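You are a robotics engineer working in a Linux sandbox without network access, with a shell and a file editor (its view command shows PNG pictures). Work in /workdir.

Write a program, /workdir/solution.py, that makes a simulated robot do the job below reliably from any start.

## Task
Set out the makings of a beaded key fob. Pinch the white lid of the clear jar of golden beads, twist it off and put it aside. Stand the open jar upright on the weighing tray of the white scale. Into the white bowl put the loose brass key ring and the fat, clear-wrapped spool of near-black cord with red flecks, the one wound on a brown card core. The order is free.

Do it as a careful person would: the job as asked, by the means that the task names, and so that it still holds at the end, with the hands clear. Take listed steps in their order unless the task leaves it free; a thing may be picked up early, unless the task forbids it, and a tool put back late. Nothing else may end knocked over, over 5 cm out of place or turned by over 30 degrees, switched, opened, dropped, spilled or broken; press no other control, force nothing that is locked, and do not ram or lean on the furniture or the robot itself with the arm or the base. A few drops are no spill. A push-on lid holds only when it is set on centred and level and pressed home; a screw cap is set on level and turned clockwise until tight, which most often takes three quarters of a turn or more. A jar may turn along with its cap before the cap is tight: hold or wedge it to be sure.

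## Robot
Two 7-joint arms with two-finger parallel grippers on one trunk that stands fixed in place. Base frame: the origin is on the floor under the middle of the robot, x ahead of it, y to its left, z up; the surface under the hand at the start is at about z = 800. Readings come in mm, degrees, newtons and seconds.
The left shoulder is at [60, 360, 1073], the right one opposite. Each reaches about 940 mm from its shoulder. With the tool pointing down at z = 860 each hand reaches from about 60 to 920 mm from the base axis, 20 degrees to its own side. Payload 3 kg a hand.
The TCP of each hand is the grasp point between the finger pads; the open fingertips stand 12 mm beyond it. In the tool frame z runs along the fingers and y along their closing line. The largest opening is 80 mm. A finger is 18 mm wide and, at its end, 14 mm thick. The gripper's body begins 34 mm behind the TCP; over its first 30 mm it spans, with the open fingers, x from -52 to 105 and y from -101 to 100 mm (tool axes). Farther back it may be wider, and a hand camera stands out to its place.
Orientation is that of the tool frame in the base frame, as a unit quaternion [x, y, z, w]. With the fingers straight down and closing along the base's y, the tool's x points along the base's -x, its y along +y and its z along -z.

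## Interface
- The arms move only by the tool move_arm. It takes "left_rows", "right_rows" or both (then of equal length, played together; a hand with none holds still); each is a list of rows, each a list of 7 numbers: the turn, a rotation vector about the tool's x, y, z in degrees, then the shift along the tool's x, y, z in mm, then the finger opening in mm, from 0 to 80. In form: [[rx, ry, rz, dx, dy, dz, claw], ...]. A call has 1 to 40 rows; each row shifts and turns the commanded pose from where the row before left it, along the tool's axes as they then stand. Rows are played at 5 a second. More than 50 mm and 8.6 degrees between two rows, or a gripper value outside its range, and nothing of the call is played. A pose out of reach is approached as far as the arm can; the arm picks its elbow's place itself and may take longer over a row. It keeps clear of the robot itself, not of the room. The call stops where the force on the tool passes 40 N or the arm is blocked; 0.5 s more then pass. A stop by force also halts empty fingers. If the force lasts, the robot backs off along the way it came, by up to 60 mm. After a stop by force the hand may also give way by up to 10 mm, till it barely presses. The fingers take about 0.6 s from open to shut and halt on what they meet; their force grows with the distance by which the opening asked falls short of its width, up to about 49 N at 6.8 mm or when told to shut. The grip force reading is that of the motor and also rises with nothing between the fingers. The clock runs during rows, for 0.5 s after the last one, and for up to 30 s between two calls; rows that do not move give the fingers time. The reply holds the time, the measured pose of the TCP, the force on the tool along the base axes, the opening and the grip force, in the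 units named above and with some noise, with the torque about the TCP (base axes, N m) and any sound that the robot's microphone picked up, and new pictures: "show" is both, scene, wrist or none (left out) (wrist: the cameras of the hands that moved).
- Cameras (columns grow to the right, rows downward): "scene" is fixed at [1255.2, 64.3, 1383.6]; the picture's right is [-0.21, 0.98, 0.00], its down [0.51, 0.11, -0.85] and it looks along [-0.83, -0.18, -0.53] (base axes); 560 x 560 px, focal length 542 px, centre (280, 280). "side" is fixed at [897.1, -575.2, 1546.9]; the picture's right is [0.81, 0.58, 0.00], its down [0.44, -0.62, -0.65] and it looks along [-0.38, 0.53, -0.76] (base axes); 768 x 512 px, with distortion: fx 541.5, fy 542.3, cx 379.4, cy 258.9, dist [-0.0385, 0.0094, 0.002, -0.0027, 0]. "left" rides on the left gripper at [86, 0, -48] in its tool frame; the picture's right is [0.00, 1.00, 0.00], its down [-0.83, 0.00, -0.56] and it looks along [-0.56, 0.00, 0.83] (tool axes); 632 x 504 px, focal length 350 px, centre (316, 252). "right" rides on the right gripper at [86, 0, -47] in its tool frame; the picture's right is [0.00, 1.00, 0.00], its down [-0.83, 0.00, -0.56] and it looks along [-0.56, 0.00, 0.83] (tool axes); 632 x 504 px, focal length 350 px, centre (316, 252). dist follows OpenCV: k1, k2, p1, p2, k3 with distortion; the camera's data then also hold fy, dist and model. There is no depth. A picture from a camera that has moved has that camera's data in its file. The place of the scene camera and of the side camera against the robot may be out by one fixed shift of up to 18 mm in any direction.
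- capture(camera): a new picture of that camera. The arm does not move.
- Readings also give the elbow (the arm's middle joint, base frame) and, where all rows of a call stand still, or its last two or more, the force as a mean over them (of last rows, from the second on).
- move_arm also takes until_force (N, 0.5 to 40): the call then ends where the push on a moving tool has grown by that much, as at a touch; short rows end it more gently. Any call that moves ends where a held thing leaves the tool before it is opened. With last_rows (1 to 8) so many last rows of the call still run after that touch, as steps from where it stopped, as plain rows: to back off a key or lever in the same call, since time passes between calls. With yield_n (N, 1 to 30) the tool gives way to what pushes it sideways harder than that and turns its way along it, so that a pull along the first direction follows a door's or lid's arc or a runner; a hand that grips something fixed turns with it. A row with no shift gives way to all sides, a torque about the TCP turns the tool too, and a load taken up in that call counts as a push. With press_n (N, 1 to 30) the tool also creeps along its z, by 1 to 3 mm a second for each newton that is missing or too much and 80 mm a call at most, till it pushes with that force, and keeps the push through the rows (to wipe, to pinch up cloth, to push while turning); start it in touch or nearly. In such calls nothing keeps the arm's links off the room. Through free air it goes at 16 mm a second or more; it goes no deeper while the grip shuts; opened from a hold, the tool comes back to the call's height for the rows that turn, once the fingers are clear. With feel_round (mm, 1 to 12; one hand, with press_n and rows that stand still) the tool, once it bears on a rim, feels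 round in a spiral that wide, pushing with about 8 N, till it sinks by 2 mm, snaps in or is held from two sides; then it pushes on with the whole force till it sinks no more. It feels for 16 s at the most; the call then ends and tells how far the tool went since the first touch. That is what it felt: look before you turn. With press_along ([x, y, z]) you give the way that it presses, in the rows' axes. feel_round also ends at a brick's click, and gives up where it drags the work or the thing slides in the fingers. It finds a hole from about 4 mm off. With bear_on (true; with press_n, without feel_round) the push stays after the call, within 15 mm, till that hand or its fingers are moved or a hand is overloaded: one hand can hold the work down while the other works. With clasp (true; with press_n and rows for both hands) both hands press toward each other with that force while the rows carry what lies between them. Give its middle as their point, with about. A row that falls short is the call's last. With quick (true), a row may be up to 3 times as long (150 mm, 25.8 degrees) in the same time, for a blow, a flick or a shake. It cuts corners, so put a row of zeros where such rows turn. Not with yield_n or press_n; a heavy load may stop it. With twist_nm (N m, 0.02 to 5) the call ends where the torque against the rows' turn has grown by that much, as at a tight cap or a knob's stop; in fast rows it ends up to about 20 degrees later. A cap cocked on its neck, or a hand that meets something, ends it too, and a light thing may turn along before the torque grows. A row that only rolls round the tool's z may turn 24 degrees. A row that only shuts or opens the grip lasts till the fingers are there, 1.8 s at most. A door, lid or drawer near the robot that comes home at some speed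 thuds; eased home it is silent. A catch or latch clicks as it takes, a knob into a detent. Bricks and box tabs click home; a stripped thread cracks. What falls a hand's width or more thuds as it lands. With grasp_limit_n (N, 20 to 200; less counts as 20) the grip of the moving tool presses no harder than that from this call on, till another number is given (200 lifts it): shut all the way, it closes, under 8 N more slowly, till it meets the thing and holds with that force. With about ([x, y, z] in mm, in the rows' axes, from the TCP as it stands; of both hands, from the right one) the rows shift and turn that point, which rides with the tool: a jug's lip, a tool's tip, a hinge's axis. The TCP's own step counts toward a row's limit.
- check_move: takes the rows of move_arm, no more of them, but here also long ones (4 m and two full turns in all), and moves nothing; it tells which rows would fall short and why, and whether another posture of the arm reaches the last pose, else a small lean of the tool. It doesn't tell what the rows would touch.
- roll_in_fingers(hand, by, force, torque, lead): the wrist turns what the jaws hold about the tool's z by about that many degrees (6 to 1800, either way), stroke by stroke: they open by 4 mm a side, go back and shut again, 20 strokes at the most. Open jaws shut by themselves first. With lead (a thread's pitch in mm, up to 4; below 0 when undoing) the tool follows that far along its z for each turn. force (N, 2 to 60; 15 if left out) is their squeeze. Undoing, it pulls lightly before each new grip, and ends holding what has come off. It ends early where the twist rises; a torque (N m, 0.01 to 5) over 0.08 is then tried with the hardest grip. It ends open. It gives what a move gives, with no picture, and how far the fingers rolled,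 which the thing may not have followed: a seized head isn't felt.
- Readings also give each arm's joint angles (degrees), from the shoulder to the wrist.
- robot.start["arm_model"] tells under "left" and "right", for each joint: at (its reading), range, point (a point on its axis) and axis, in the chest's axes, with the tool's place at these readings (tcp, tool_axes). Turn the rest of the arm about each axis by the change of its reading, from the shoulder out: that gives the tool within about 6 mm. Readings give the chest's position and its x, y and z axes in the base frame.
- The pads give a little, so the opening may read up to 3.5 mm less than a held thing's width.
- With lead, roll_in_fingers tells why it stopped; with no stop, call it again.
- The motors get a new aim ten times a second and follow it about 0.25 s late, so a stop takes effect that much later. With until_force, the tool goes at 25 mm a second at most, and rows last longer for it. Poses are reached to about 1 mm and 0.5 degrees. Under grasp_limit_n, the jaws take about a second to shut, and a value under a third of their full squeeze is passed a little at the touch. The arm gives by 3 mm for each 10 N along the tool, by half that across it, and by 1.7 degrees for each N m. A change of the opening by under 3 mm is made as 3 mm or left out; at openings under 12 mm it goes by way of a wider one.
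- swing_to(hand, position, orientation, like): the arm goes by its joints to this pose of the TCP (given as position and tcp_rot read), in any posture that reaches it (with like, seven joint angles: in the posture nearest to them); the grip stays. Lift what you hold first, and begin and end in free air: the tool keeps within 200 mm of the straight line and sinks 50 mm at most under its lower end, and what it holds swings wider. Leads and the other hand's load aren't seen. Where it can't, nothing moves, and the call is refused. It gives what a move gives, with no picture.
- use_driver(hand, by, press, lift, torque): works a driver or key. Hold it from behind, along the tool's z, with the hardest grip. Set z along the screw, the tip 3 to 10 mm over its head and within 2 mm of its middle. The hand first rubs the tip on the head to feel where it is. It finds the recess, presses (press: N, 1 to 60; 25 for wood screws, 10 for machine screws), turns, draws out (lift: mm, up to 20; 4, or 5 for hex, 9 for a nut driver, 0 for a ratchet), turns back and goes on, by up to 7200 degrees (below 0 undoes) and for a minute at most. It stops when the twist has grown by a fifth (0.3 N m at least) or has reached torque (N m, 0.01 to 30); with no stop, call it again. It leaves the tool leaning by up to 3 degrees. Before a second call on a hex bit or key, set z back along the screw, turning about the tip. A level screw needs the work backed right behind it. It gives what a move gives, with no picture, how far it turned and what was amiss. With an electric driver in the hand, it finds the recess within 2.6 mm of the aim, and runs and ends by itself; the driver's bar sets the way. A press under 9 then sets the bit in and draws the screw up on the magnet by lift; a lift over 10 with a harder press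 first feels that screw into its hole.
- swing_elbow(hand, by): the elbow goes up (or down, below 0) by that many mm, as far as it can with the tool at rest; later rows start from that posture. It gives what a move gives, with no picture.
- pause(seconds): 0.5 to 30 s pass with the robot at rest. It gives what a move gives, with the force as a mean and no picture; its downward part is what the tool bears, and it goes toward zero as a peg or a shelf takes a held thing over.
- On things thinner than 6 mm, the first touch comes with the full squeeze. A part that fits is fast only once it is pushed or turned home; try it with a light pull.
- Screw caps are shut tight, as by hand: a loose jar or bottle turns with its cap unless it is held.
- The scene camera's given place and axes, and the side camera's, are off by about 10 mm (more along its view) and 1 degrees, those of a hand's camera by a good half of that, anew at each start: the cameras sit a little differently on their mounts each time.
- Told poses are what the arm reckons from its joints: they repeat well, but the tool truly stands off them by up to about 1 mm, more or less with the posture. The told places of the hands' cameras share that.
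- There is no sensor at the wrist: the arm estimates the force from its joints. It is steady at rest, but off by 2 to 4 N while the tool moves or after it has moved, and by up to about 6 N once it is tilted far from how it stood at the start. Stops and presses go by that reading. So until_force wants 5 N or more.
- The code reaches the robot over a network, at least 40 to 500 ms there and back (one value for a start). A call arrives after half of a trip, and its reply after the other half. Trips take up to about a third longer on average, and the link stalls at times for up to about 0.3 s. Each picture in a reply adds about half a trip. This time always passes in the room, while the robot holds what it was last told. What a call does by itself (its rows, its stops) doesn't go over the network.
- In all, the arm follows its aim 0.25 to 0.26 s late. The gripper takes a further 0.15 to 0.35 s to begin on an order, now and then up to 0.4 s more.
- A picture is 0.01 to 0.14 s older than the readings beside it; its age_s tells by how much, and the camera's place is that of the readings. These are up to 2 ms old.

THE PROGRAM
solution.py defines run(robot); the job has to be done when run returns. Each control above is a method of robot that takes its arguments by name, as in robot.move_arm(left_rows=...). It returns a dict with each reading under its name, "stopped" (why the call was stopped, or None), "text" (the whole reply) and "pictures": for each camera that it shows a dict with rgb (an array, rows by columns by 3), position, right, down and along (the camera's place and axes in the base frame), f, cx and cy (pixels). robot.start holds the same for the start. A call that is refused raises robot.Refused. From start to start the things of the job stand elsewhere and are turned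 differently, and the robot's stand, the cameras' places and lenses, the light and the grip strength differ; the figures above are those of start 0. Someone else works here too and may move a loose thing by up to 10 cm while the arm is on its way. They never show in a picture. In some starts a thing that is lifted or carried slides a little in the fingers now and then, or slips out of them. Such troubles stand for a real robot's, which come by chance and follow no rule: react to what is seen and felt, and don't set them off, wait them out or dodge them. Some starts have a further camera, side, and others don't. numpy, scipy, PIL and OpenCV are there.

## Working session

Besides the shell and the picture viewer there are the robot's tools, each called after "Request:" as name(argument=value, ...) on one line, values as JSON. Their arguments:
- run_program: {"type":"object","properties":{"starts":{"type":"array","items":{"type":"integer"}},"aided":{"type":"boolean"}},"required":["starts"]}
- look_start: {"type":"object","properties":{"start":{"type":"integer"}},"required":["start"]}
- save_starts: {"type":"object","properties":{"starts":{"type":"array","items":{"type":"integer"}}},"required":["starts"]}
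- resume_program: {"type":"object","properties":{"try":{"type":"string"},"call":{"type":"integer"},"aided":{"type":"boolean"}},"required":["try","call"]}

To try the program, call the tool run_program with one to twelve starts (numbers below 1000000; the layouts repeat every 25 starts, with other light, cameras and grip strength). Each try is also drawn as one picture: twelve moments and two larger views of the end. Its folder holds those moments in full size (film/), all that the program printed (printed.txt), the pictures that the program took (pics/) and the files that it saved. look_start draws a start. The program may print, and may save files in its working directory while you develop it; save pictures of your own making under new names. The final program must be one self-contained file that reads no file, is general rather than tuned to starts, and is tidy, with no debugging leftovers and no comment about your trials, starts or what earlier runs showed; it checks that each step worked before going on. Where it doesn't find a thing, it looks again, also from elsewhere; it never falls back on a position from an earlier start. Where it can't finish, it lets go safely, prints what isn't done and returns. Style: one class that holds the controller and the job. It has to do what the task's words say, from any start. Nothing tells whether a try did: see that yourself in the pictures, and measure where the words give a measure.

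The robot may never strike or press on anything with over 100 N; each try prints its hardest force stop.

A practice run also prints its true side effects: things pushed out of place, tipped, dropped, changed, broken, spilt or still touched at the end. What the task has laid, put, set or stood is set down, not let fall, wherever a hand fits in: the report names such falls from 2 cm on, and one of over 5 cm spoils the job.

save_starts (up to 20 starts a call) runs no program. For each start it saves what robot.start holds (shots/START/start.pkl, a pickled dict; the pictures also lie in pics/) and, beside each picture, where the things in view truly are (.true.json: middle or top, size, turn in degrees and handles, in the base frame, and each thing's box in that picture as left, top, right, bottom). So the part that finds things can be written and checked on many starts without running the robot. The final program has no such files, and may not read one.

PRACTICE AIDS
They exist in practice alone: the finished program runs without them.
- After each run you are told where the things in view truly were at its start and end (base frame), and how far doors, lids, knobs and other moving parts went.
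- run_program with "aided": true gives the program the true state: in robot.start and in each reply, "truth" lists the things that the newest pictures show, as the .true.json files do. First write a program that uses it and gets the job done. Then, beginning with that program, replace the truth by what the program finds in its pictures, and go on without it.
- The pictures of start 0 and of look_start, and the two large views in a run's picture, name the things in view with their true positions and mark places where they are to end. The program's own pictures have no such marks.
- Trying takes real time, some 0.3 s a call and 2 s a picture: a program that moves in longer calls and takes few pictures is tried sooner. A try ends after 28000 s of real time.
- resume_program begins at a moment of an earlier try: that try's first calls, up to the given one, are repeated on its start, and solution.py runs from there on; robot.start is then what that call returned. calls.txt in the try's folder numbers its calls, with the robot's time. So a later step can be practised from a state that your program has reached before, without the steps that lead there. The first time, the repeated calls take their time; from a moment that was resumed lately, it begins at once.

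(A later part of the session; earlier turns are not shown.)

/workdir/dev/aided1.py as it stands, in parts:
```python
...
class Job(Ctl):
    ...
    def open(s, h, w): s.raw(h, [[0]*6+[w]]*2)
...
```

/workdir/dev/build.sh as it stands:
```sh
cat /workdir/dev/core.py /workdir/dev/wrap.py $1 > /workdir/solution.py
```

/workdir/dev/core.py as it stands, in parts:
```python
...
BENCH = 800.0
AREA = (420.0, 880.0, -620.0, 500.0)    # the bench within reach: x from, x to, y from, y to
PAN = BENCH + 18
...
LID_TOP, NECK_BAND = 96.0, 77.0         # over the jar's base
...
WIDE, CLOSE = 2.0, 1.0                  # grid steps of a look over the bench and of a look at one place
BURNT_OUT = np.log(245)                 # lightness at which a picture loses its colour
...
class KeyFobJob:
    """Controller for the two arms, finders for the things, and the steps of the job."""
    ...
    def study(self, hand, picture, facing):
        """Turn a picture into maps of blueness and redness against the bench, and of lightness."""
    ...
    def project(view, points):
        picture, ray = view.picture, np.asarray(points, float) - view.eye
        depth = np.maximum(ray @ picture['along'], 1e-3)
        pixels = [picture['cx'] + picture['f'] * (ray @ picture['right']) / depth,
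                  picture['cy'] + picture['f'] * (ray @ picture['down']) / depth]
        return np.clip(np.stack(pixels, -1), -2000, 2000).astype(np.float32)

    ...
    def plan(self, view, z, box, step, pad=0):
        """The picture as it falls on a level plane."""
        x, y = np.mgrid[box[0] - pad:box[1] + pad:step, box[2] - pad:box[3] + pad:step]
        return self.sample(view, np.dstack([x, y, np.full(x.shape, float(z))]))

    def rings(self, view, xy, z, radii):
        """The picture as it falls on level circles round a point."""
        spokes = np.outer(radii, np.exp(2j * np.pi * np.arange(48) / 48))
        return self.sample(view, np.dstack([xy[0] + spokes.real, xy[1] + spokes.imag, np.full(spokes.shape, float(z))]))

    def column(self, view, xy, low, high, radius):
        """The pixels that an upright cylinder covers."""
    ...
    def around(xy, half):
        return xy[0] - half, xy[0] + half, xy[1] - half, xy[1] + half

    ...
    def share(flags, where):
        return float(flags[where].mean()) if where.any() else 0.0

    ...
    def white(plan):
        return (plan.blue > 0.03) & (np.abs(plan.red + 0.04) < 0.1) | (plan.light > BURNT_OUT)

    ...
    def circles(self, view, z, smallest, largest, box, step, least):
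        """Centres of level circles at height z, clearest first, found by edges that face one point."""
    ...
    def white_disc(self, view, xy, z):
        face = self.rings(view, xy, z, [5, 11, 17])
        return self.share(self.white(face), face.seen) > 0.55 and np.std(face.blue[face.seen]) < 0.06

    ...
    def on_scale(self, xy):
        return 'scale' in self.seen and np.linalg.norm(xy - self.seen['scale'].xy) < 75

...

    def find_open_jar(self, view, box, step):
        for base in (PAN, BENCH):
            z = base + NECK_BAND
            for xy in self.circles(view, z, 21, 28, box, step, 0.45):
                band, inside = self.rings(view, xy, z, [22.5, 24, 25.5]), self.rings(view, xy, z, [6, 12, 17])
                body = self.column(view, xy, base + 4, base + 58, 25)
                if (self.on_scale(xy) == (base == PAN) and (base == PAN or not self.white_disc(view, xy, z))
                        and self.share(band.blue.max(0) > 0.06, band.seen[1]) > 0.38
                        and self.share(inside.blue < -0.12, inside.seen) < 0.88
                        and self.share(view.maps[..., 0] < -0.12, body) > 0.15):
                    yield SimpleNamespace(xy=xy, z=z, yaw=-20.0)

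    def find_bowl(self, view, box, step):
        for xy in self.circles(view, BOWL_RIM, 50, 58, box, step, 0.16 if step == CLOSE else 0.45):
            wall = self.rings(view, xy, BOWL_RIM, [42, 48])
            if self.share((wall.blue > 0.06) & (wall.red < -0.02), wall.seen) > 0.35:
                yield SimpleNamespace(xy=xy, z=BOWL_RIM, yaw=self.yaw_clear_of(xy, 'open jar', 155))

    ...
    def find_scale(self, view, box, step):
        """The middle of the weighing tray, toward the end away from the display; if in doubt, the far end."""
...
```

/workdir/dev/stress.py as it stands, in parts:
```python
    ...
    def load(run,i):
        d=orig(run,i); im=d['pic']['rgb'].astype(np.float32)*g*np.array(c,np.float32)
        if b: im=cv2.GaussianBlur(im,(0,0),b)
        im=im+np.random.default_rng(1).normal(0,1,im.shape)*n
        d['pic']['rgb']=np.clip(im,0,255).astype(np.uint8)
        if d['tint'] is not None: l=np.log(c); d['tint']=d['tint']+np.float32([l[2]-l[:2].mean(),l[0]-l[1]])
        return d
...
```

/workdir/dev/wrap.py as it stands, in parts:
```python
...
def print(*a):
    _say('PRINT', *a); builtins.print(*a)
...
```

View /tmp/a1.png

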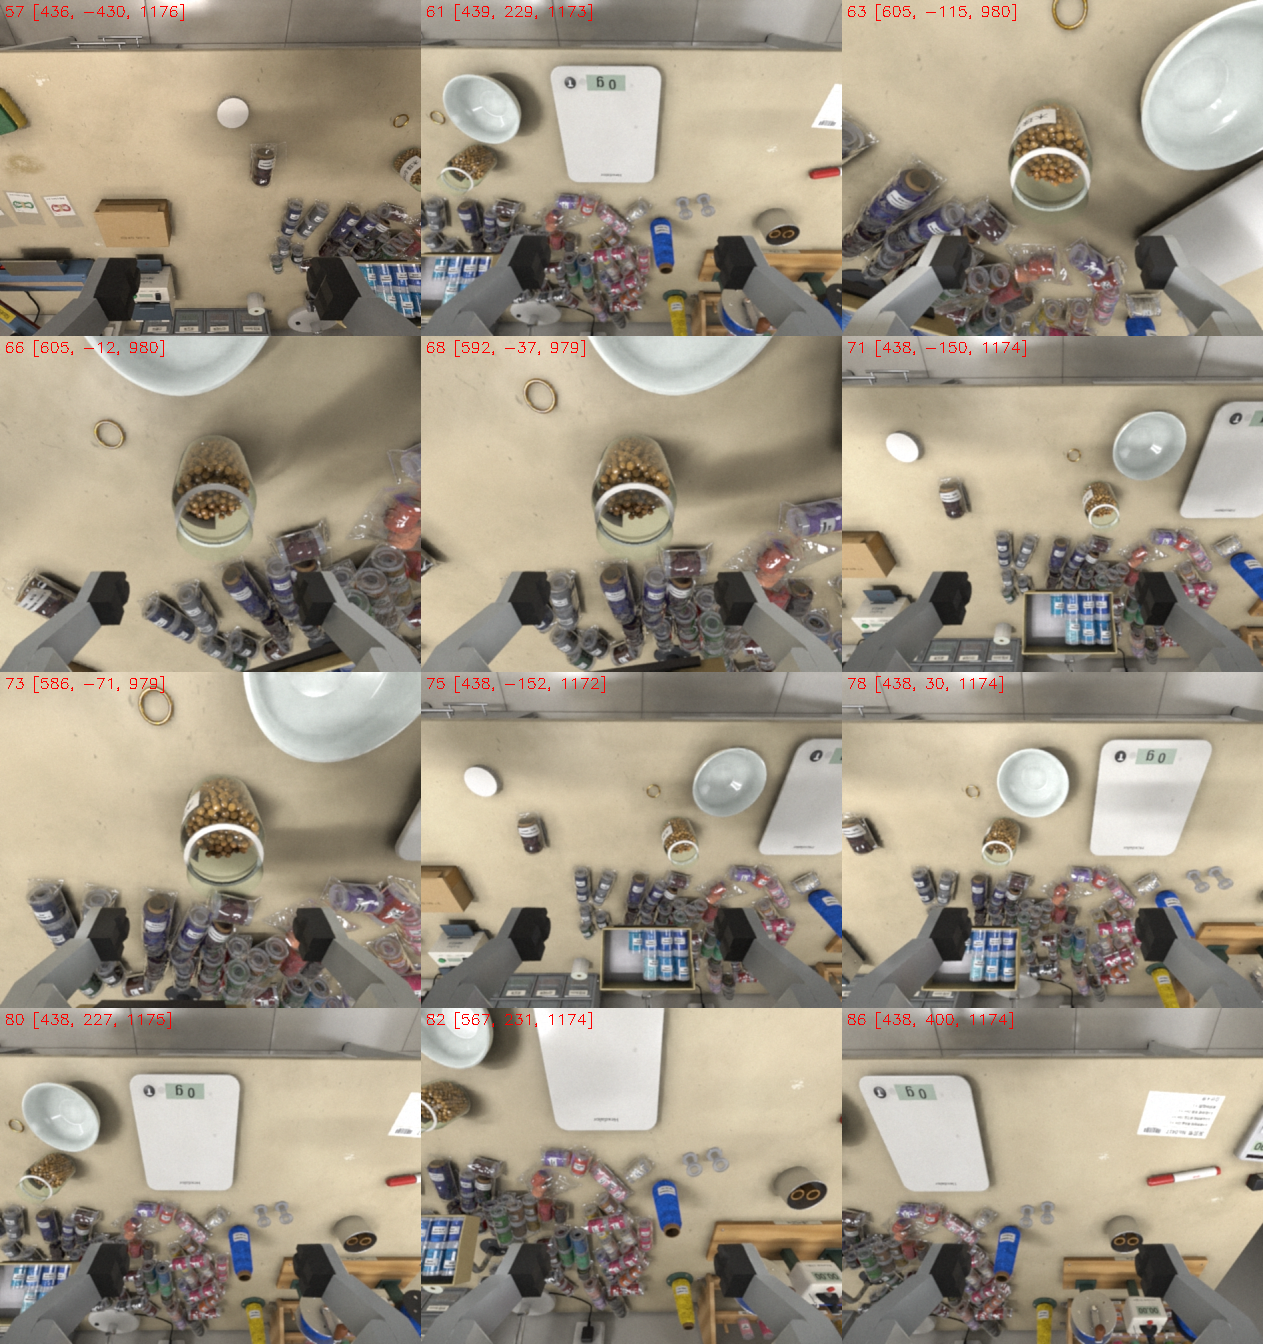

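```bash
cd /workdir && cat > dev/oj.py <<'EOF'
import sys,glob,json,cv2,numpy as np
sys.path.insert(0,'/workdir/dev')
import core
from core import *
from types import SimpleNamespace as NS
def pic(f):
    j=json.load(open(f[:-3]+'json'))
    p={k:(np.array(v) if isinstance(v,list) else v) for k,v in j.items()}; p['rgb']=cv2.imread(f)[...,::-1].copy()
    y=p['right']; x=-0.83*p['down']-0.56*p['along']; x/=np.linalg.norm(x); z=np.cross(x,y)
    R=Rotation.from_matrix(np.stack([x,y,z],1)); tcp=p['position']-R.apply([86,0,-47])
    return p,R,tcp
if __name__=='__main__':
    run=sys.argv[1]; hand=sys.argv[2]
    J=KeyFobJob(NS(start={}))
    fs=sorted(glob.glob(f'/workdir/runs/{run}/pics/*_{hand}.png'))[1:]
    for f in fs:
        p,R,tcp=pic(f); v=J.study(hand,p,R)
        if tcp[2]>1050: continue
        z=BENCH+NECK_BAND
        out=[]
        for least in (0.45,0.25):
          for xy in J.circles(v,z,21,28,J.around(tcp[:2],30),CLOSE,least):
            band,inside=J.rings(v,xy,z,[22.5,24,25.5]),J.rings(v,xy,z,[6,12,17])
            body=J.column(v,xy,BENCH+4,BENCH+58,25)
            out.append((least,np.round(xy,1).tolist(),bool(J.white_disc(v,xy,z)),round(J.share(band.blue.max(0)>0.06,band.seen[1]),2),round(J.share(inside.blue<-0.12,inside.seen),2),round(J.share(v.maps[...,0]<-0.12,body),2)))
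          if out: break
        print(f[-13:-4],np.round(tcp),out[:3])
EOF
python3 dev/oj.py 060_start203 left
```

```text
/063_left [671. -60. 934.] [(0.45, [667.5, -64.9], False, 0.77, 0.42, 0.49)]
/066_left [671. -68. 934.] [(0.45, [668.2, -62.5], False, 0.29, 0.38, 0.52)]
/068_left [674. -67. 933.] [(0.45, [666.7, -62.7], False, 0.33, 0.21, 0.46)]
/073_left [672. -71. 933.] [(0.45, [667.2, -64.4], False, 0.29, 0.33, 0.5)]
/094_left [673. -70. 934.] [(0.45, [667.3, -64.1], False, 0.33, 0.35, 0.5)]
/099_left [673. -74. 934.] [(0.45, [668.7, -62.8], False, 0.48, 0.4, 0.49)]
/118_left [671. -73. 933.] [(0.45, [667.8, -63.5], False, 0.35, 0.35, 0.48)]
/122_left [672. -71. 933.] [(0.45, [667.0, -62.7], False, 0.35, 0.19, 0.46)]
/141_left [672. -72. 933.] [(0.45, [667.0, -64.0], False, 0.25, 0.2, 0.46)]
/145_left [674. -70. 932.] [(0.45, [666.8, -64.2], False, 0.06, 0.35, 0.5)]
/154_left [671. -53. 933.] [(0.45, [667.8, -60.3], False, 0.4, 0.33, 0.56)]
/173_left [672. -51. 934.] [(0.45, [666.5, -61.8], False, 0.23, 0.33, 0.5)]
/177_left [666. -62. 934.] [(0.45, [667.8, -62.1], False, 0.44, 0.34, 0.55)]
```

```bash
cd /workdir && ls -t dev | head -60; ls runs | wc -l; nproc; cat > /tmp/b.py <<'EOF'
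import sys; sys.path.insert(0,'/workdir/dev')
from oj import *
run='060_start203'; hand='left'
J=KeyFobJob(NS(start={}))
fs=sorted(glob.glob(f'/workdir/runs/{run}/pics/*_{hand}.png'))[1:]
rows=[]
for f in fs:
    p,R,tcp=pic(f); v=J.study(hand,p,R)
    if tcp[2]>1050: continue
    z=BENCH+NECK_BAND
    xy=next(J.circles(v,z,21,28,J.around(tcp[:2],30),CLOSE,0.45))
    pl=J.plan(v,z,J.around(xy,40),0.5)
    band=J.rings(v,xy,z,[22.5,24,25.5])
    print(f[-12:-4],np.round(np.percentile(band.blue.max(0),[20,40,62,80]),3),np.round(J.tint[hand],3))
    g=lambda a,s,o=128: cv2.cvtColor(np.uint8(np.clip(o+a*s,0,255)),cv2.COLOR_GRAY2BGR)
    a=g(pl.blue,500); b=g(pl.light-5.2,150)
    for im in (a,b): cv2.circle(im,(80,80),48,(0,0,255),1)
    rows.append(np.vstack([a,b]))
cv2.imwrite('/tmp/a.png',np.hstack(rows[:8]))
EOF
python3 /tmp/b.py
```

```text
oj.py
core_v60.py
core.py
up.py
sp.py
core_v59.py
x8.py
x6.py
x7.py
pl.py
pp.py
core_v51.py
x5.py
core_v42.py
wrap.py
x4.py
x3.py
fj2.py
fj.py
core_v36.py
extra.py
t6.py
t5.py
t4.py
t3.py
core_v28.py
t2.py
t1.py
stress.py
core_v17.py
rule.py
ft.py
ev.py
c6.py
c5.py
c4.py
core_v15.py
c3.py
c2.py
c1.py
e10.py
x2.py
e9.py
e8.py
x1.py
vw.py
build.sh
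e5.py
e7.py
e6.py
e3.py
vis.py
e2b.py
e2.py
f2.py
e1.py
f1.py
data.py
aided1.py
sheet.py
236
2
063_left [0.057 0.075 0.091 0.098] [-0.19   0.068]
066_left [0.043 0.049 0.054 0.076] [-0.19   0.068]
068_left [-0.182  0.013  0.045  0.092] [-0.19   0.068]
073_left [0.007 0.037 0.045 0.067] [-0.19   0.068]
094_left [0.028 0.036 0.045 0.075] [-0.19   0.068]
099_left [0.024 0.041 0.068 0.09 ] [-0.19   0.068]
118_left [0.024 0.031 0.055 0.111] [-0.19   0.068]
122_left [-0.007  0.028  0.053  0.067] [-0.19   0.068]
141_left [0.001 0.014 0.046 0.064] [-0.19   0.068]
145_left [-0.03   0.023  0.035  0.046] [-0.19   0.068]
154_left [0.032 0.045 0.062 0.069] [-0.19   0.068]
173_left [-0.104  0.033  0.049  0.061] [-0.19   0.068]
177_left [0.017 0.033 0.075 0.105] [-0.19   0.068]
```

View /tmp/a.png

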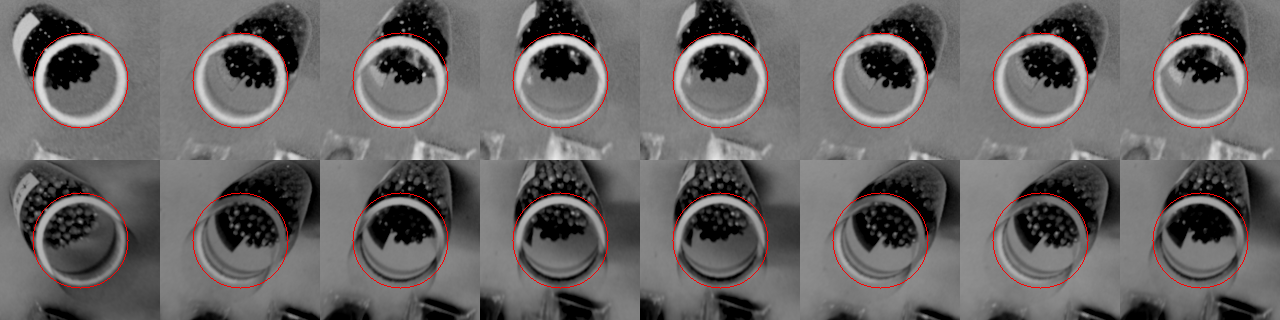

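```bash
cd /workdir && ls runs | cut -d_ -f1 | uniq -c | tr '\n' ' '; cat > dev/oj2.py <<'EOF'
import sys,pickle; sys.path.insert(0,'/workdir/dev')
from oj import *
from multiprocessing import Pool
cv2.setNumThreads(1)
def one(run):
    res=[]
    for hand in ('left','right'):
        J=KeyFobJob(NS(start={}))
        fs=sorted(glob.glob(f'{run}/pics/*_{hand}.png'))[1:]
        first=True
        for f in fs:
            try: p,R,tcp=pic(f)
            except Exception: continue
            if first and tcp[2]<1050: continue
            first=False
            v=J.study(hand,p,R)
            wide=tcp[2]>1050
            for base in (PAN,BENCH):
                z=base+NECK_BAND
                for xy in J.circles(v,z,21,28,AREA if wide else J.around(tcp[:2],30),WIDE if wide else CLOSE,0.45):
                    radii=[19.5,21,22.5,24,25.5]
                    band,inside=J.rings(v,xy,z,radii),J.rings(v,xy,z,[6,12,17])
                    body=J.column(v,xy,base+4,base+58,25)
                    rest=((base==PAN or not J.white_disc(v,xy,z)) and J.share(inside.blue<-0.12,inside.seen)<0.88 and J.share(v.maps[...,0]<-0.12,body)>0.15)
                    if rest:
                        res.append((f,wide,base,tcp,xy,[J.share(band.blue[k:].max(0)>0.06,band.seen[3]) for k in (2,1,0)]))
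    return res
if __name__=='__main__':
    runs=[r for r in sorted(glob.glob('/workdir/runs/*')) if int(r.split('/')[-1][:3])>=int(sys.argv[1])]
    print(len(runs))
    with Pool(2) as P: R=sum(P.map(one,runs,1),[])
    pickle.dump(R,open('/tmp/oj.pkl','wb')); print(len(R))
EOF
time python3 dev/oj2.py 52
```

```text
      1 003       1 004       1 005       1 006       1 007      10 008       3 009       1 010       1 011       1 012       1 013       1 014      12 015      12 016      12 017       1 018       1 019      12 020       1 021       1 022       1 023       1 024       1 025       1 026       1 027      12 028      12 029       1 030       1 031      12 032       1 033      12 034       1 035      12 036       1 037       1 038       1 039       8 040       4 041       4 042      12 043       1 044      12 045       1 046       1 047       1 048       1 049       1 050      12 051       1 052       1 053       1 054       1 055       1 056       1 057       1 058      12 059      12 060 31
793
real	0m53.515s
user	1m39.725s
sys	0m2.217s
```

```bash
cd /workdir && time python3 dev/oj2.py 28 && cat > /tmp/c.py <<'EOF'
import sys,pickle; sys.path.insert(0,'/workdir/dev')
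from oj import *
R=pickle.load(open('/tmp/oj.pkl','rb'))
for wide in (False,True):
    S=[r for r in R if r[1]==wide and r[2]==BENCH]
    a=np.array([r[5] for r in S])
    print(wide,len(S),(a>0.38).sum(0))
    for k in range(3): print(np.histogram(a[:,k],np.arange(0,1.11,0.1))[0])
new=[r for r in R if r[5][0]<=0.38<r[5][1] and r[2]==BENCH]
print(len(new))
tiles=[]
for f,wide,base,tcp,xy,s in new:
    p,Rr,_=pic(f); v=NS(picture=p,eye=p['position'])
    u=KeyFobJob.project(v,[*xy,base+NECK_BAND]); im=cv2.copyMakeBorder(p['rgb'][...,::-1],200,200,200,200,0)
    h=50 if wide else 130
    c=np.round(u).astype(int)+200; t=cv2.resize(im[c[1]-h:c[1]+h,c[0]-h:c[0]+h],(130,130),interpolation=cv2.INTER_AREA)
    cv2.putText(t,f.split('/')[-3][-3:]+' '+f.split('/')[-1][:5]+(' W' if wide else ''),(2,12),0,0.4,(0,0,255),1); cv2.putText(t,f'{s[0]:.2f} {s[1]:.2f}',(2,126),0,0.4,(0,0,255),1); cv2.circle(t,(65,65),2,(0,0,255),-1)
    tiles.append(t)
while len(tiles)%10: tiles.append(tiles[0]*0)
cv2.imwrite('/tmp/a.png',np.vstack([np.hstack(tiles[i:i+10]) for i in range(0,len(tiles),10)]))
EOF
python3 /tmp/c.py
```

```text
156
4686
False 783 [633 656 673]
[  1  56  46  66  53  40  15  21  14  59 412]
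[  0  28  54  56  55  42  17   6  22  64 439]
[  0   8  64  47  63  38  29   4  26  63 441]
True 1027 [794 812 824]
[ 39  40  74  97  58 106 200 141  51  29 192]
[ 39  30  66  96  58 108  91 187  57  29 266]
[ 38  26  56  98  57 102  72 142  64  43 329]
41
real	5m22.571s
user	10m9.109s
sys	0m13.896s
```

View /tmp/a.png

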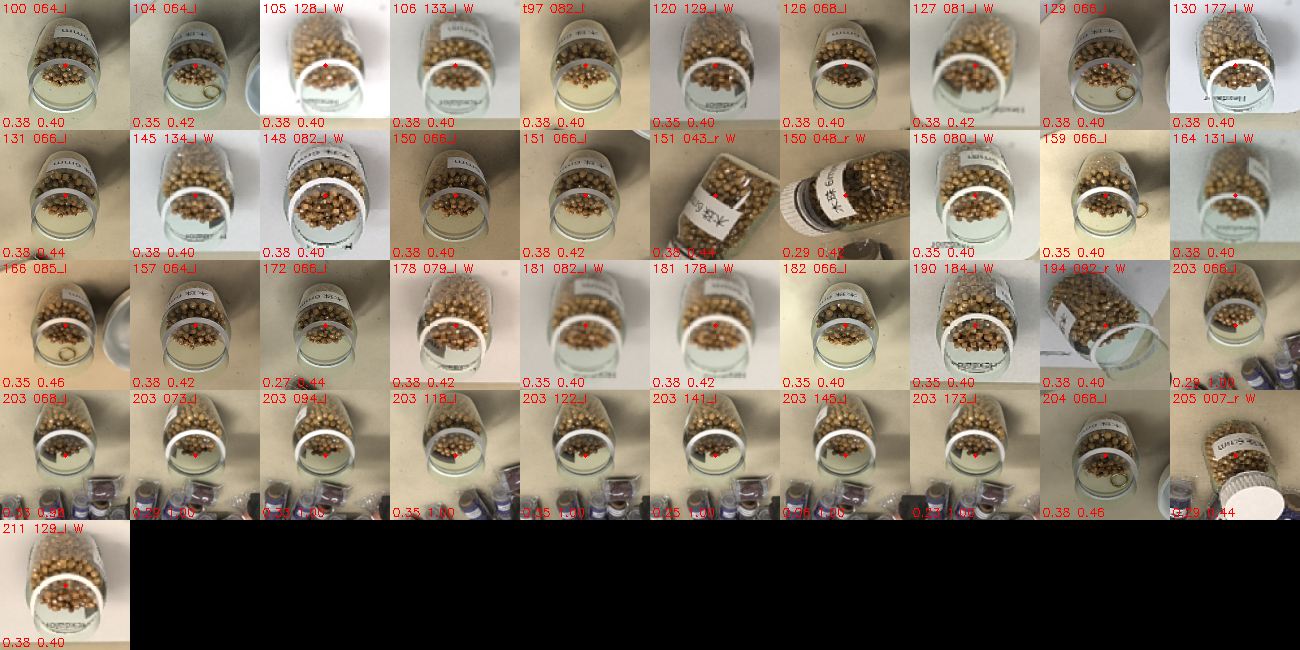

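```bash
cd /workdir && cat > /tmp/d.py <<'EOF'
import sys,pickle; sys.path.insert(0,'/workdir/dev')
from oj import *
R=pickle.load(open('/tmp/oj.pkl','rb'))
from collections import OrderedDict
by=OrderedDict()
for r in R:
    if r[2]==BENCH and r[4][1]<120: by.setdefault(r[0],[]).append(r)
sel=[]
for f,rs in by.items():
    best=max(r[5][1] for r in rs)
    acc=[r for r in rs if r[5][0]>0.38 or r[5][1]>0.38]
    if acc and acc[0][5][1]<0.75: sel.append(acc[0])
print(len(by),len(sel))
sel.sort(key=lambda r:(r[1],r[5][1]))
tiles=[]
for f,wide,base,tcp,xy,s in sel[:120]:
    p,Rr,_=pic(f); v=NS(picture=p,eye=p['position'])
    u=KeyFobJob.project(v,[*xy,base+NECK_BAND]); im=cv2.copyMakeBorder(p['rgb'][...,::-1],200,200,200,200,0)
    h=50 if wide else 130
    c=np.round(u).astype(int)+200; t=cv2.resize(im[c[1]-h:c[1]+h,c[0]-h:c[0]+h],(130,130),interpolation=cv2.INTER_AREA)
    cv2.putText(t,f.split('/')[-3][-3:]+' '+f.split('/')[-1][:5]+(' W' if wide else ''),(2,12),0,0.4,(0,0,255),1); cv2.putText(t,f'{s[0]:.2f} {s[1]:.2f}',(2,126),0,0.4,(0,0,255),1); cv2.circle(t,(65,65),2,(0,0,255),-1)
    tiles.append(t)
while len(tiles)%10: tiles.append(tiles[0]*0)
cv2.imwrite('/tmp/a.png',np.vstack([np.hstack(tiles[i:i+10]) for i in range(0,len(tiles),10)]))
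EOF
python3 /tmp/d.py
```

```text
952 104
```

View /tmp/a.png

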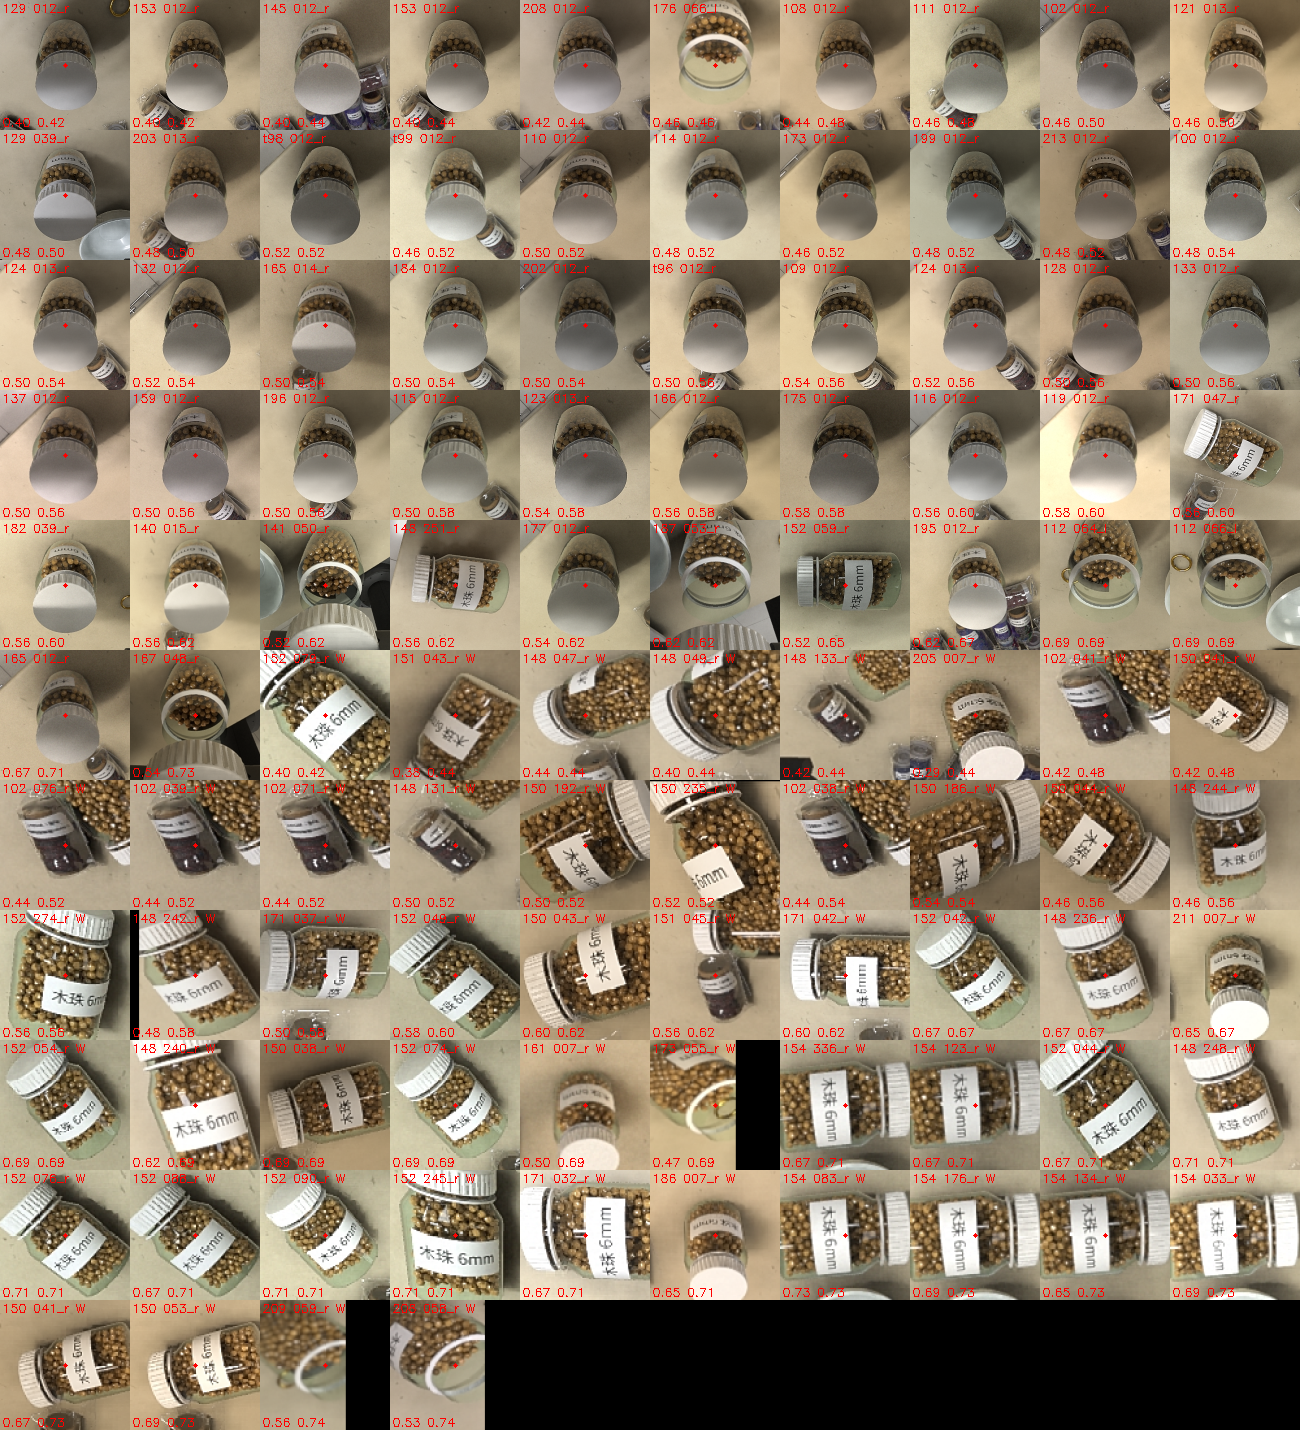

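```bash
cd /workdir && cat > dev/oj3.py <<'EOF'
import sys,pickle; sys.path.insert(0,'/workdir/dev')
from oj import *
from multiprocessing import Pool
from collections import OrderedDict
cv2.setNumThreads(1)
R=pickle.load(open('/tmp/oj.pkl','rb'))
by=OrderedDict()
for r in R:
    if r[2]==BENCH and r[4][1]<120: by.setdefault((r[0].rsplit('/',1)[0],'left' if 'left' in r[0] else 'right'),OrderedDict()).setdefault(r[0],[]).append(r)
def one(key):
    d,hand=key; J=KeyFobJob(NS(start={})); res=[]
    for f in sorted(glob.glob(f'{d}/*_{hand}.png'))[1:]:
        p,Rr,tcp=pic(f)
        if tcp[2]>1050: J.study(hand,p,Rr); break
    for f,rs in by[key].items():
        p,Rr,tcp=pic(f); v=J.study(hand,p,Rr)
        for k,r in enumerate(rs):
            P=J.rings(v,r[4],BENCH+NECK_BAND,np.arange(0,36.1,1.5))
            res.append(NS(f=f,wide=r[1],xy=r[4],old=r[5][0],rank=k,P=P,tcp=tcp))
    return res
if __name__=='__main__':
    with Pool(2) as P: C=sum(P.map(one,list(by),1),[])
    pickle.dump(C,open('/tmp/oj3.pkl','wb')); print(len(C))
EOF
time python3 dev/oj3.py
cat > /tmp/e.py <<'EOF'
import sys,pickle; sys.path.insert(0,'/workdir/dev')
from oj import *
C=pickle.load(open('/tmp/oj3.pkl','rb'))
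K=KeyFobJob
for c in C:
    P=c.P; s=P.seen[16]
    pale=(P.blue>0.06)|(P.light>BURNT_OUT)
    c.a=K.share(pale[14:18].any(0),s)
    c.b=K.share(K.white(P)[14:18].any(0),s)
    c.inner=K.share(pale[[4,8,11]],P.seen[[4,8,11]])
    c.c=K.share(pale[14:18].any(0)&~pale[11],s)
def sheet(sel,lab):
    tiles=[]
    for c in sel[:130]:
        p,Rr,_=pic(c.f); v=NS(picture=p,eye=p['position'])
        u=K.project(v,[*c.xy,BENCH+NECK_BAND]); im=cv2.copyMakeBorder(p['rgb'][...,::-1],200,200,200,200,0)
        h=50 if c.wide else 130
        q=np.round(u).astype(int)+200; t=cv2.resize(im[q[1]-h:q[1]+h,q[0]-h:q[0]+h],(100,100),interpolation=cv2.INTER_AREA)
        cv2.putText(t,c.f.split('/')[-3][-3:]+' '+c.f.split('/')[-1][:5]+('W' if c.wide else ''),(1,10),0,0.36,(0,0,255),1); cv2.putText(t,lab(c),(1,97),0,0.36,(0,0,255),1); cv2.circle(t,(50,50),2,(0,0,255),-1)
        tiles.append(t)
    while len(tiles)%13: tiles.append(tiles[0]*0)
    cv2.imwrite('/tmp/a.png',np.vstack([np.hstack(tiles[i:i+13]) for i in range(0,len(tiles),13)]))
if __name__=='__main__':
    for k in 'abc':
        for w in (False,True): print(k,w,np.histogram([getattr(c,k) for c in C if c.wide==w],np.arange(0,1.06,0.05))[0])
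    sel=sorted([c for c in C if 0.42<c.c<0.85],key=lambda c:c.c); print(len(sel))
    sheet(sel,lambda c:f'{c.c:.2f} {c.a:.2f} {c.inner:.2f}')
EOF
python3 /tmp/e.py
```

```text
1250
a False [  0   0   6  22  28  26  20  36  31  24  29  13  13   3   2   4   9  13
  12  51 438]
a True [ 31   8  13  17  17  32  40   9   9   5  37  25   4   9  18  46   7   4
   5   3 131]
b False [  0   0   0  11  25  29  10  30  36  33  28  18  19   7   3   2  10  11
   5  24 479]
b True [ 26   6  16   6  19  19  38  24   5   9  18  32  27   6  14  37  12  13
   4   3 136]
c False [ 38   2  16  31  33  35  23  54  23  10  10   5  13   9  10   6   4  10
  27 125 296]
c True [ 75  60  33  23  38  70  11   2   2   1   1   2   3   1   3   7   3   5
   2  15 113]
98
real	0m24.143s
user	0m44.533s
sys	0m2.202s
```

View /tmp/a.png

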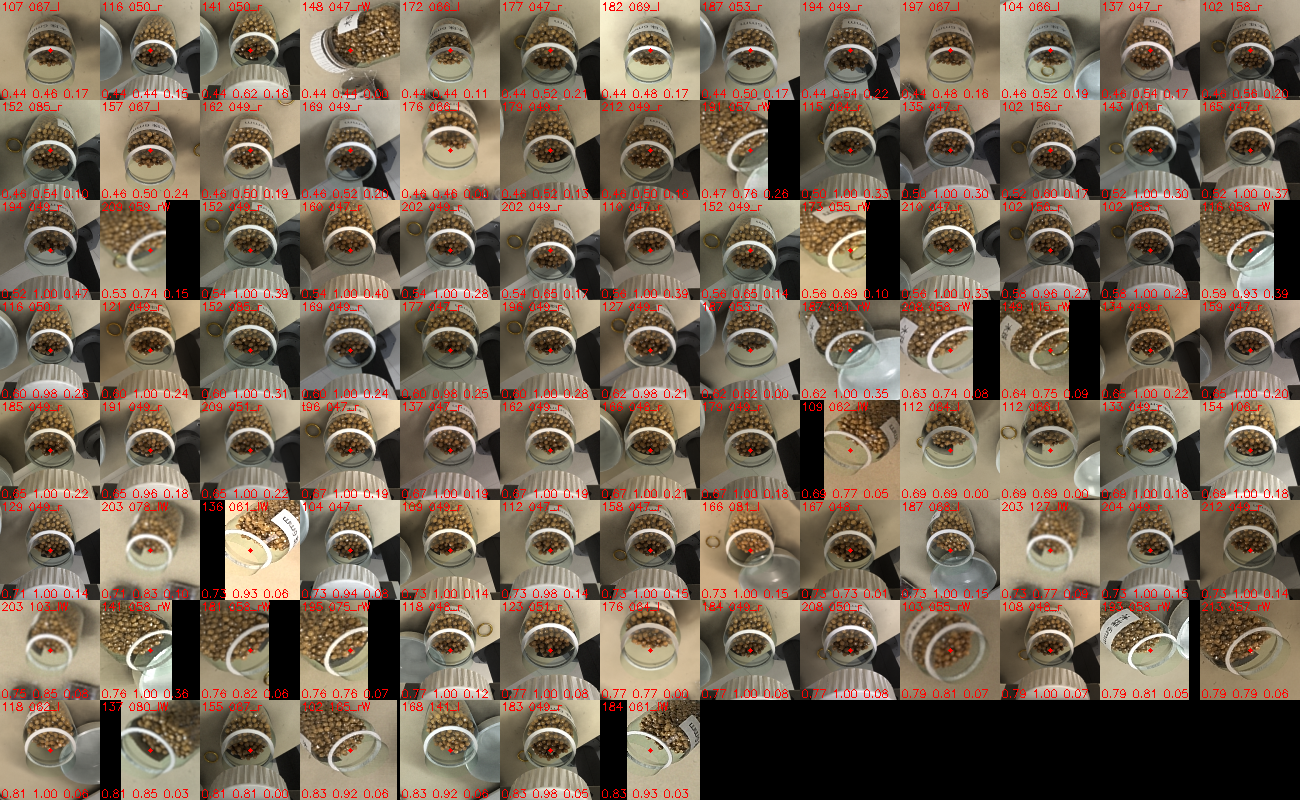

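```bash
cd /workdir && cat > /tmp/f.py <<'EOF'
import sys; sys.path.insert(0,'/tmp')
from e import *
for c in C:
    P=c.P; s=P.seen[16]; w=K.white(P)
    c.d=K.share(w[14:18].any(0)&~w[11],s)
for w in (False,True): print(w,np.histogram([c.d for c in C if c.wide==w],np.arange(0,1.06,0.05))[0])
first={}
for c in C:
    if c.d>0.33: first.setdefault(c.f,c)
sel=sorted([c for c in first.values() if c.d<0.62],key=lambda c:c.d); print(len(sel))
sheet(sel,lambda c:f'{c.d:.2f} {c.c:.2f} {c.old:.2f}')
EOF
python3 /tmp/f.py
```

```text
False [ 38   1  11  34  23  29  20  61  29  14  13   7  12   7   7   7   2  13
  51 134 267]
True [48 39 63 22 46 66 24  4  2  2  2  0  4  4  2  9  3  5  9 17 99]
56
```

View /tmp/a.png

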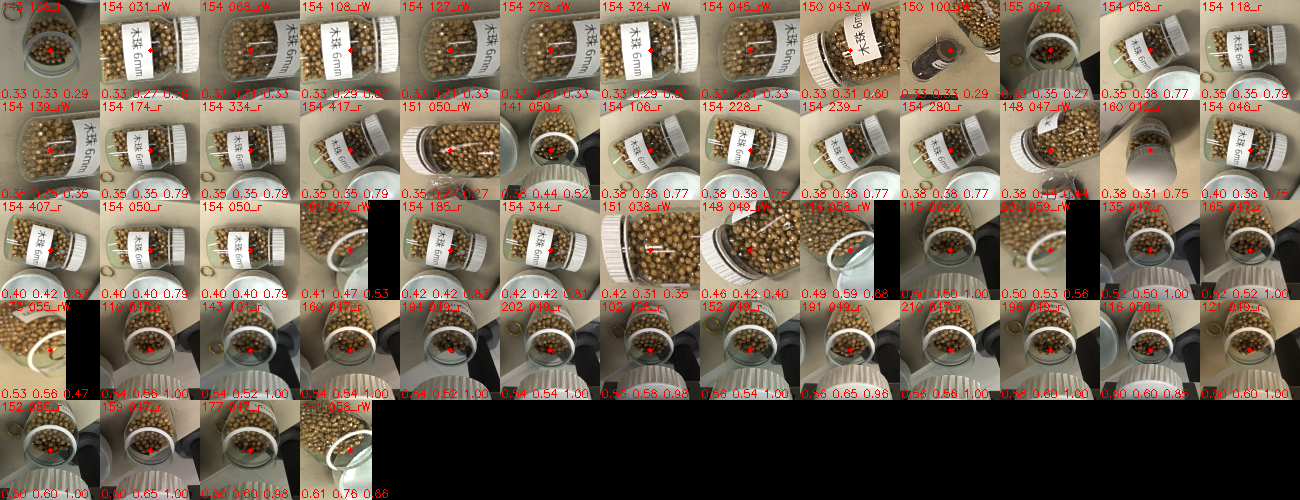

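```bash
cd /workdir && cat > /tmp/g.py <<'EOF'
import sys; sys.path.insert(0,'/tmp')
from e import *
for c in C:
    P=c.P; s=P.seen[16]; w=K.white(P)
    c.full=K.share(w[14:18].any(0),s)
    c.v=[K.share(w[14:18].any(0)&~w[k],s) for k in (8,9,10,11)]
    c.d=c.v[3]
true=[c for c in C if c.rank==0 and c.d>=0.49 and c.full>0.6]
tf={c.f for c in C if c.d>=0.49}
false=[c for c in C if c.f not in tf]
for k in range(4):
    print(k,'true',np.round(np.percentile([c.v[k] for c in true],[0,1,3,10]),2),'false',np.round(np.percentile([c.v[k] for c in false],[90,97,99,100]),2))
EOF
python3 /tmp/g.py
```

```text
0 true [0.52 0.6  0.69 0.88] false [0.31 0.38 0.53 0.71]
1 true [0.52 0.58 0.67 0.88] false [0.31 0.4  0.46 0.71]
2 true [0.5  0.54 0.64 0.88] false [0.31 0.38 0.43 0.68]
3 true [0.5  0.54 0.61 0.8 ] false [0.31 0.38 0.42 0.49]
```

```bash
cd /workdir && python3 - <<'EOF'
s=open('dev/core.py').read()
old=s[s.index("    def find_open_jar("):s.index("    def find_bowl(")]
new='''    def find_open_jar(self, view, box, step):
        """The white band round the neck, over a body of gold. The mouth shows white only on the scale."""
        for base in (PAN, BENCH):
            z = base + NECK_BAND
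            for xy in self.circles(view, z, 21, 28, box, step, 0.45):
                band, mouth = (self.rings(view, xy, z, radii) for radii in ([21, 22.5, 24, 25.5], [6, 12, 16.5]))
                neck = self.white(band).any(0) & (~self.white(mouth)[-1] | (base == PAN))
                body = self.column(view, xy, base + 4, base + 58, 25)
                if (self.on_scale(xy) == (base == PAN) and self.share(neck, band.seen[2]) > 0.46
                        and self.share(mouth.blue < -0.12, mouth.seen) < 0.88
                        and self.share(view.maps[..., 0] < -0.12, body) > 0.15):
                    yield SimpleNamespace(xy=xy, z=z, yaw=-20.0)

'''
open('dev/core.py','w').write(s.replace(old,new))
EOF
cat > dev/oj4.py <<'EOF'
import sys,pickle; sys.path.insert(0,'/workdir/dev')
from oj import *
import core_v60
from multiprocessing import Pool
cv2.setNumThreads(1)
def one(run):
    res=[]
    for hand in ('left','right'):
        J=KeyFobJob(NS(start={})); O=core_v60.KeyFobJob(NS(start={}))
        fs=sorted(glob.glob(f'{run}/pics/*_{hand}.png'))[1:]
        first=True
        for f in fs:
            try: p,R,tcp=pic(f)
            except Exception: continue
            if first and tcp[2]<1050: continue
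            first=False
            v=J.study(hand,p,R)
            wide=tcp[2]>1050
            cache={}
            def circles(view,z,a,b,box,step,least):
                k=(z,step)
                if k not in cache: cache[k]=list(KeyFobJob.circles(J,view,z,a,b,box,step,least))
                return cache[k]
            J.circles=O.circles=circles
            looks=[(AREA,WIDE)] if wide else [(J.around(tcp[:2],30),CLOSE)]
            if wide and hand=='left':
                s=next(J.find_scale(v,AREA,WIDE),None)
                if s:
                    J.seen['scale']=O.seen['scale']=s; looks.append((J.around(s.xy,50),CLOSE))
            for box,step in looks:
                a,b=(next(X.find_open_jar(v,box,step),None) for X in (O,J))
                if a or b: res.append((f,wide,step,a,b))
    return res
if __name__=='__main__':
    runs=[r for r in sorted(glob.glob('/workdir/runs/*')) if int(r.split('/')[-1][:3])>=int(sys.argv[1])]
    print(len(runs))
    with Pool(2) as P: R=sum(P.map(one,runs,1),[])
    pickle.dump(R,open('/tmp/oj4.pkl','wb')); print(len(R))
EOF
time python3 dev/oj4.py 28
```

```text
156
1347
real	5m16.522s
user	10m7.902s
sys	0m11.390s
```

```bash
cd /workdir && cat > /tmp/h.py <<'EOF'
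import sys,pickle; sys.path.insert(0,'/workdir/dev')
from oj import *
R=pickle.load(open('/tmp/oj4.pkl','rb')); K=KeyFobJob
same=[r for r in R if r[3] and r[4] and np.linalg.norm(r[3].xy-r[4].xy)<1]
lost=[r for r in R if r[3] and not r[4]]; won=[r for r in R if r[4] and not r[3]]
diff=[r for r in R if r[3] and r[4] and np.linalg.norm(r[3].xy-r[4].xy)>=1]
print(len(same),len(lost),len(won),len(diff))
def tile(r,t0,col):
    f=r[0]; p,Rr,_=pic(f); v=NS(picture=p,eye=p['position'])
    u=K.project(v,[*t0.xy,t0.z]); im=cv2.copyMakeBorder(p['rgb'][...,::-1],200,200,200,200,0)
    h=50 if r[1] else 130
    q=np.round(u).astype(int)+200; t=cv2.resize(im[q[1]-h:q[1]+h,q[0]-h:q[0]+h],(76,76),interpolation=cv2.INTER_AREA)
    cv2.putText(t,f.split('/')[-3][-3:]+' '+f.split('/')[-1][:5],(1,9),0,0.33,col,1); cv2.circle(t,(38,38),2,col,-1); return t
out=[]
for grp,i,col in ((won,4,(0,255,0)),(diff,4,(255,0,0)),(lost,3,(0,0,255))):
    tiles=[tile(r,r[i],col) for r in grp]
    if not tiles: continue
    while len(tiles)%19: tiles.append(tiles[0]*0)
    out+= [np.hstack(tiles[i:i+19]) for i in range(0,len(tiles),19)]
cv2.imwrite('/tmp/a.png',np.vstack(out))
EOF
python3 /tmp/h.py
```

```text
1161 174 9 3
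```

View /tmp/a.png

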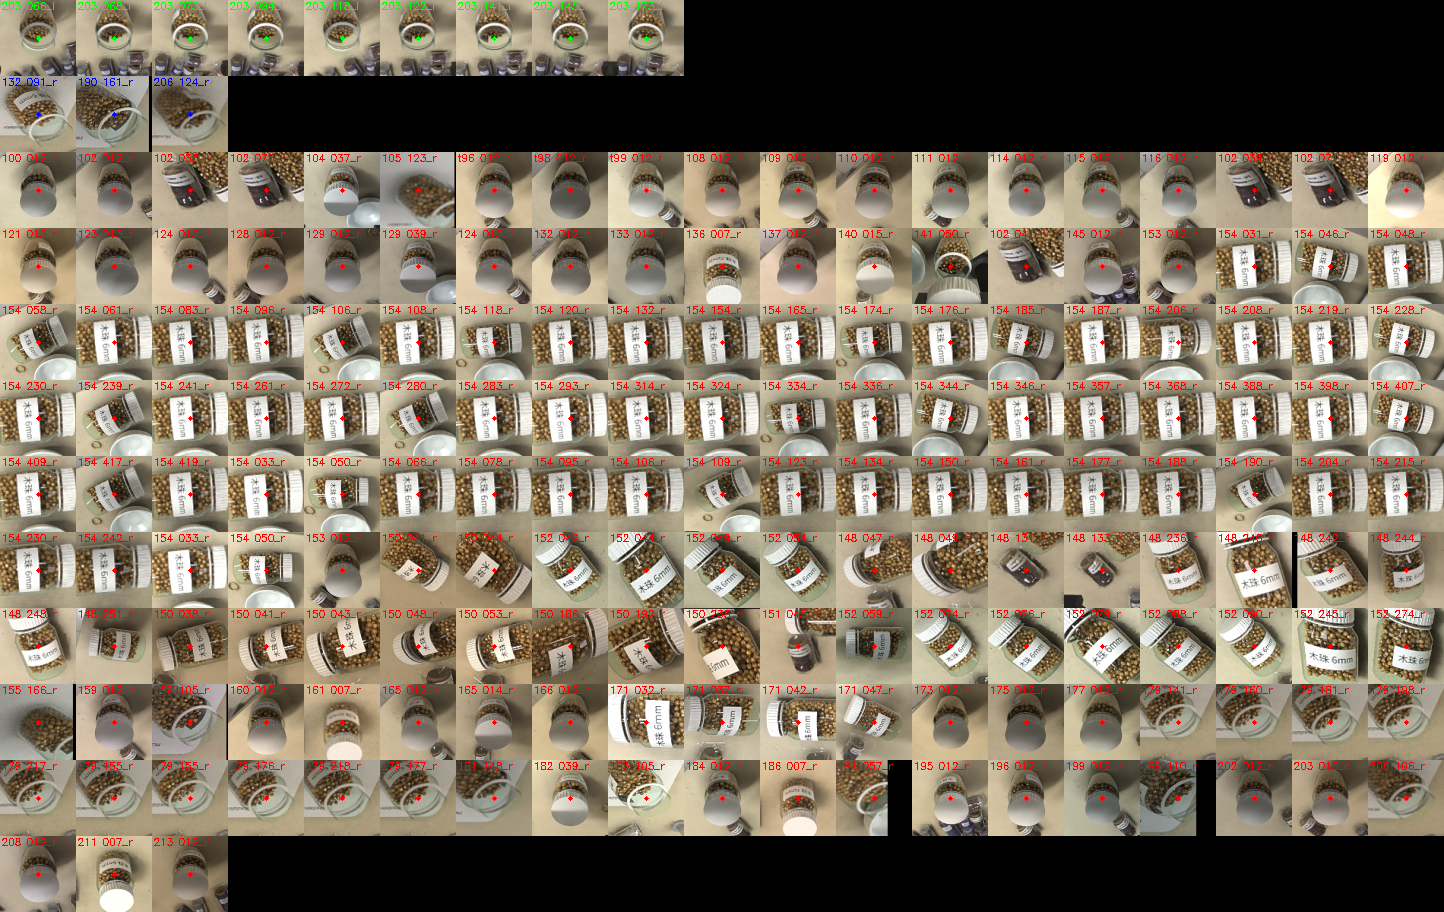

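```bash
cd /workdir && ls runs/060_start205/pics | grep png | tr '\n' ' '; sed -n '/ 15[0-9]\.[0-9] s/,/ 20[0-9]\.[0-9] s/p' runs/060_start205/calls.txt | tr '\n' ';'
```

```text
000_left.png 000_right.png 000_scene.png 000_side.png 007_right.png 010_right.png 012_right.png 015_right.png 041_right.png 051_right.png 059_right.png 063_left.png 066_left.png 068_left.png 070_left.png 082_left.png 086_right.png 088_right.png 091_right.png 099_right.png 105_right.png 107_right.png 110_right.png 120_right.png 123_right.png 125_right.png 136_right.png 150_right.png 152_right.png 156_left.png 159_right.png 74 151.0 s move_arm;75 155.7 s move_arm;76 155.8 s capture;77 158.3 s move_arm;78 159.5 s move_arm;79 160.5 s move_arm;80 161.7 s move_arm;81 161.8 s capture;82 164.7 s move_arm;83 164.7 s capture;84 166.9 s move_arm;85 167.0 s capture;86 168.0 s move_arm;87 173.4 s move_arm;88 175.1 s move_arm;89 176.9 s move_arm;90 178.2 s move_arm;91 179.6 s move_arm;92 182.0 s move_arm;93 185.5 s move_arm;94 185.6 s capture;95 188.4 s move_arm;96 188.4 s capture;97 191.0 s move_arm;98 191.1 s capture;99 192.5 s move_arm;100 197.9 s move_arm;101 199.5 s move_arm;102 200.6 s move_arm;
```

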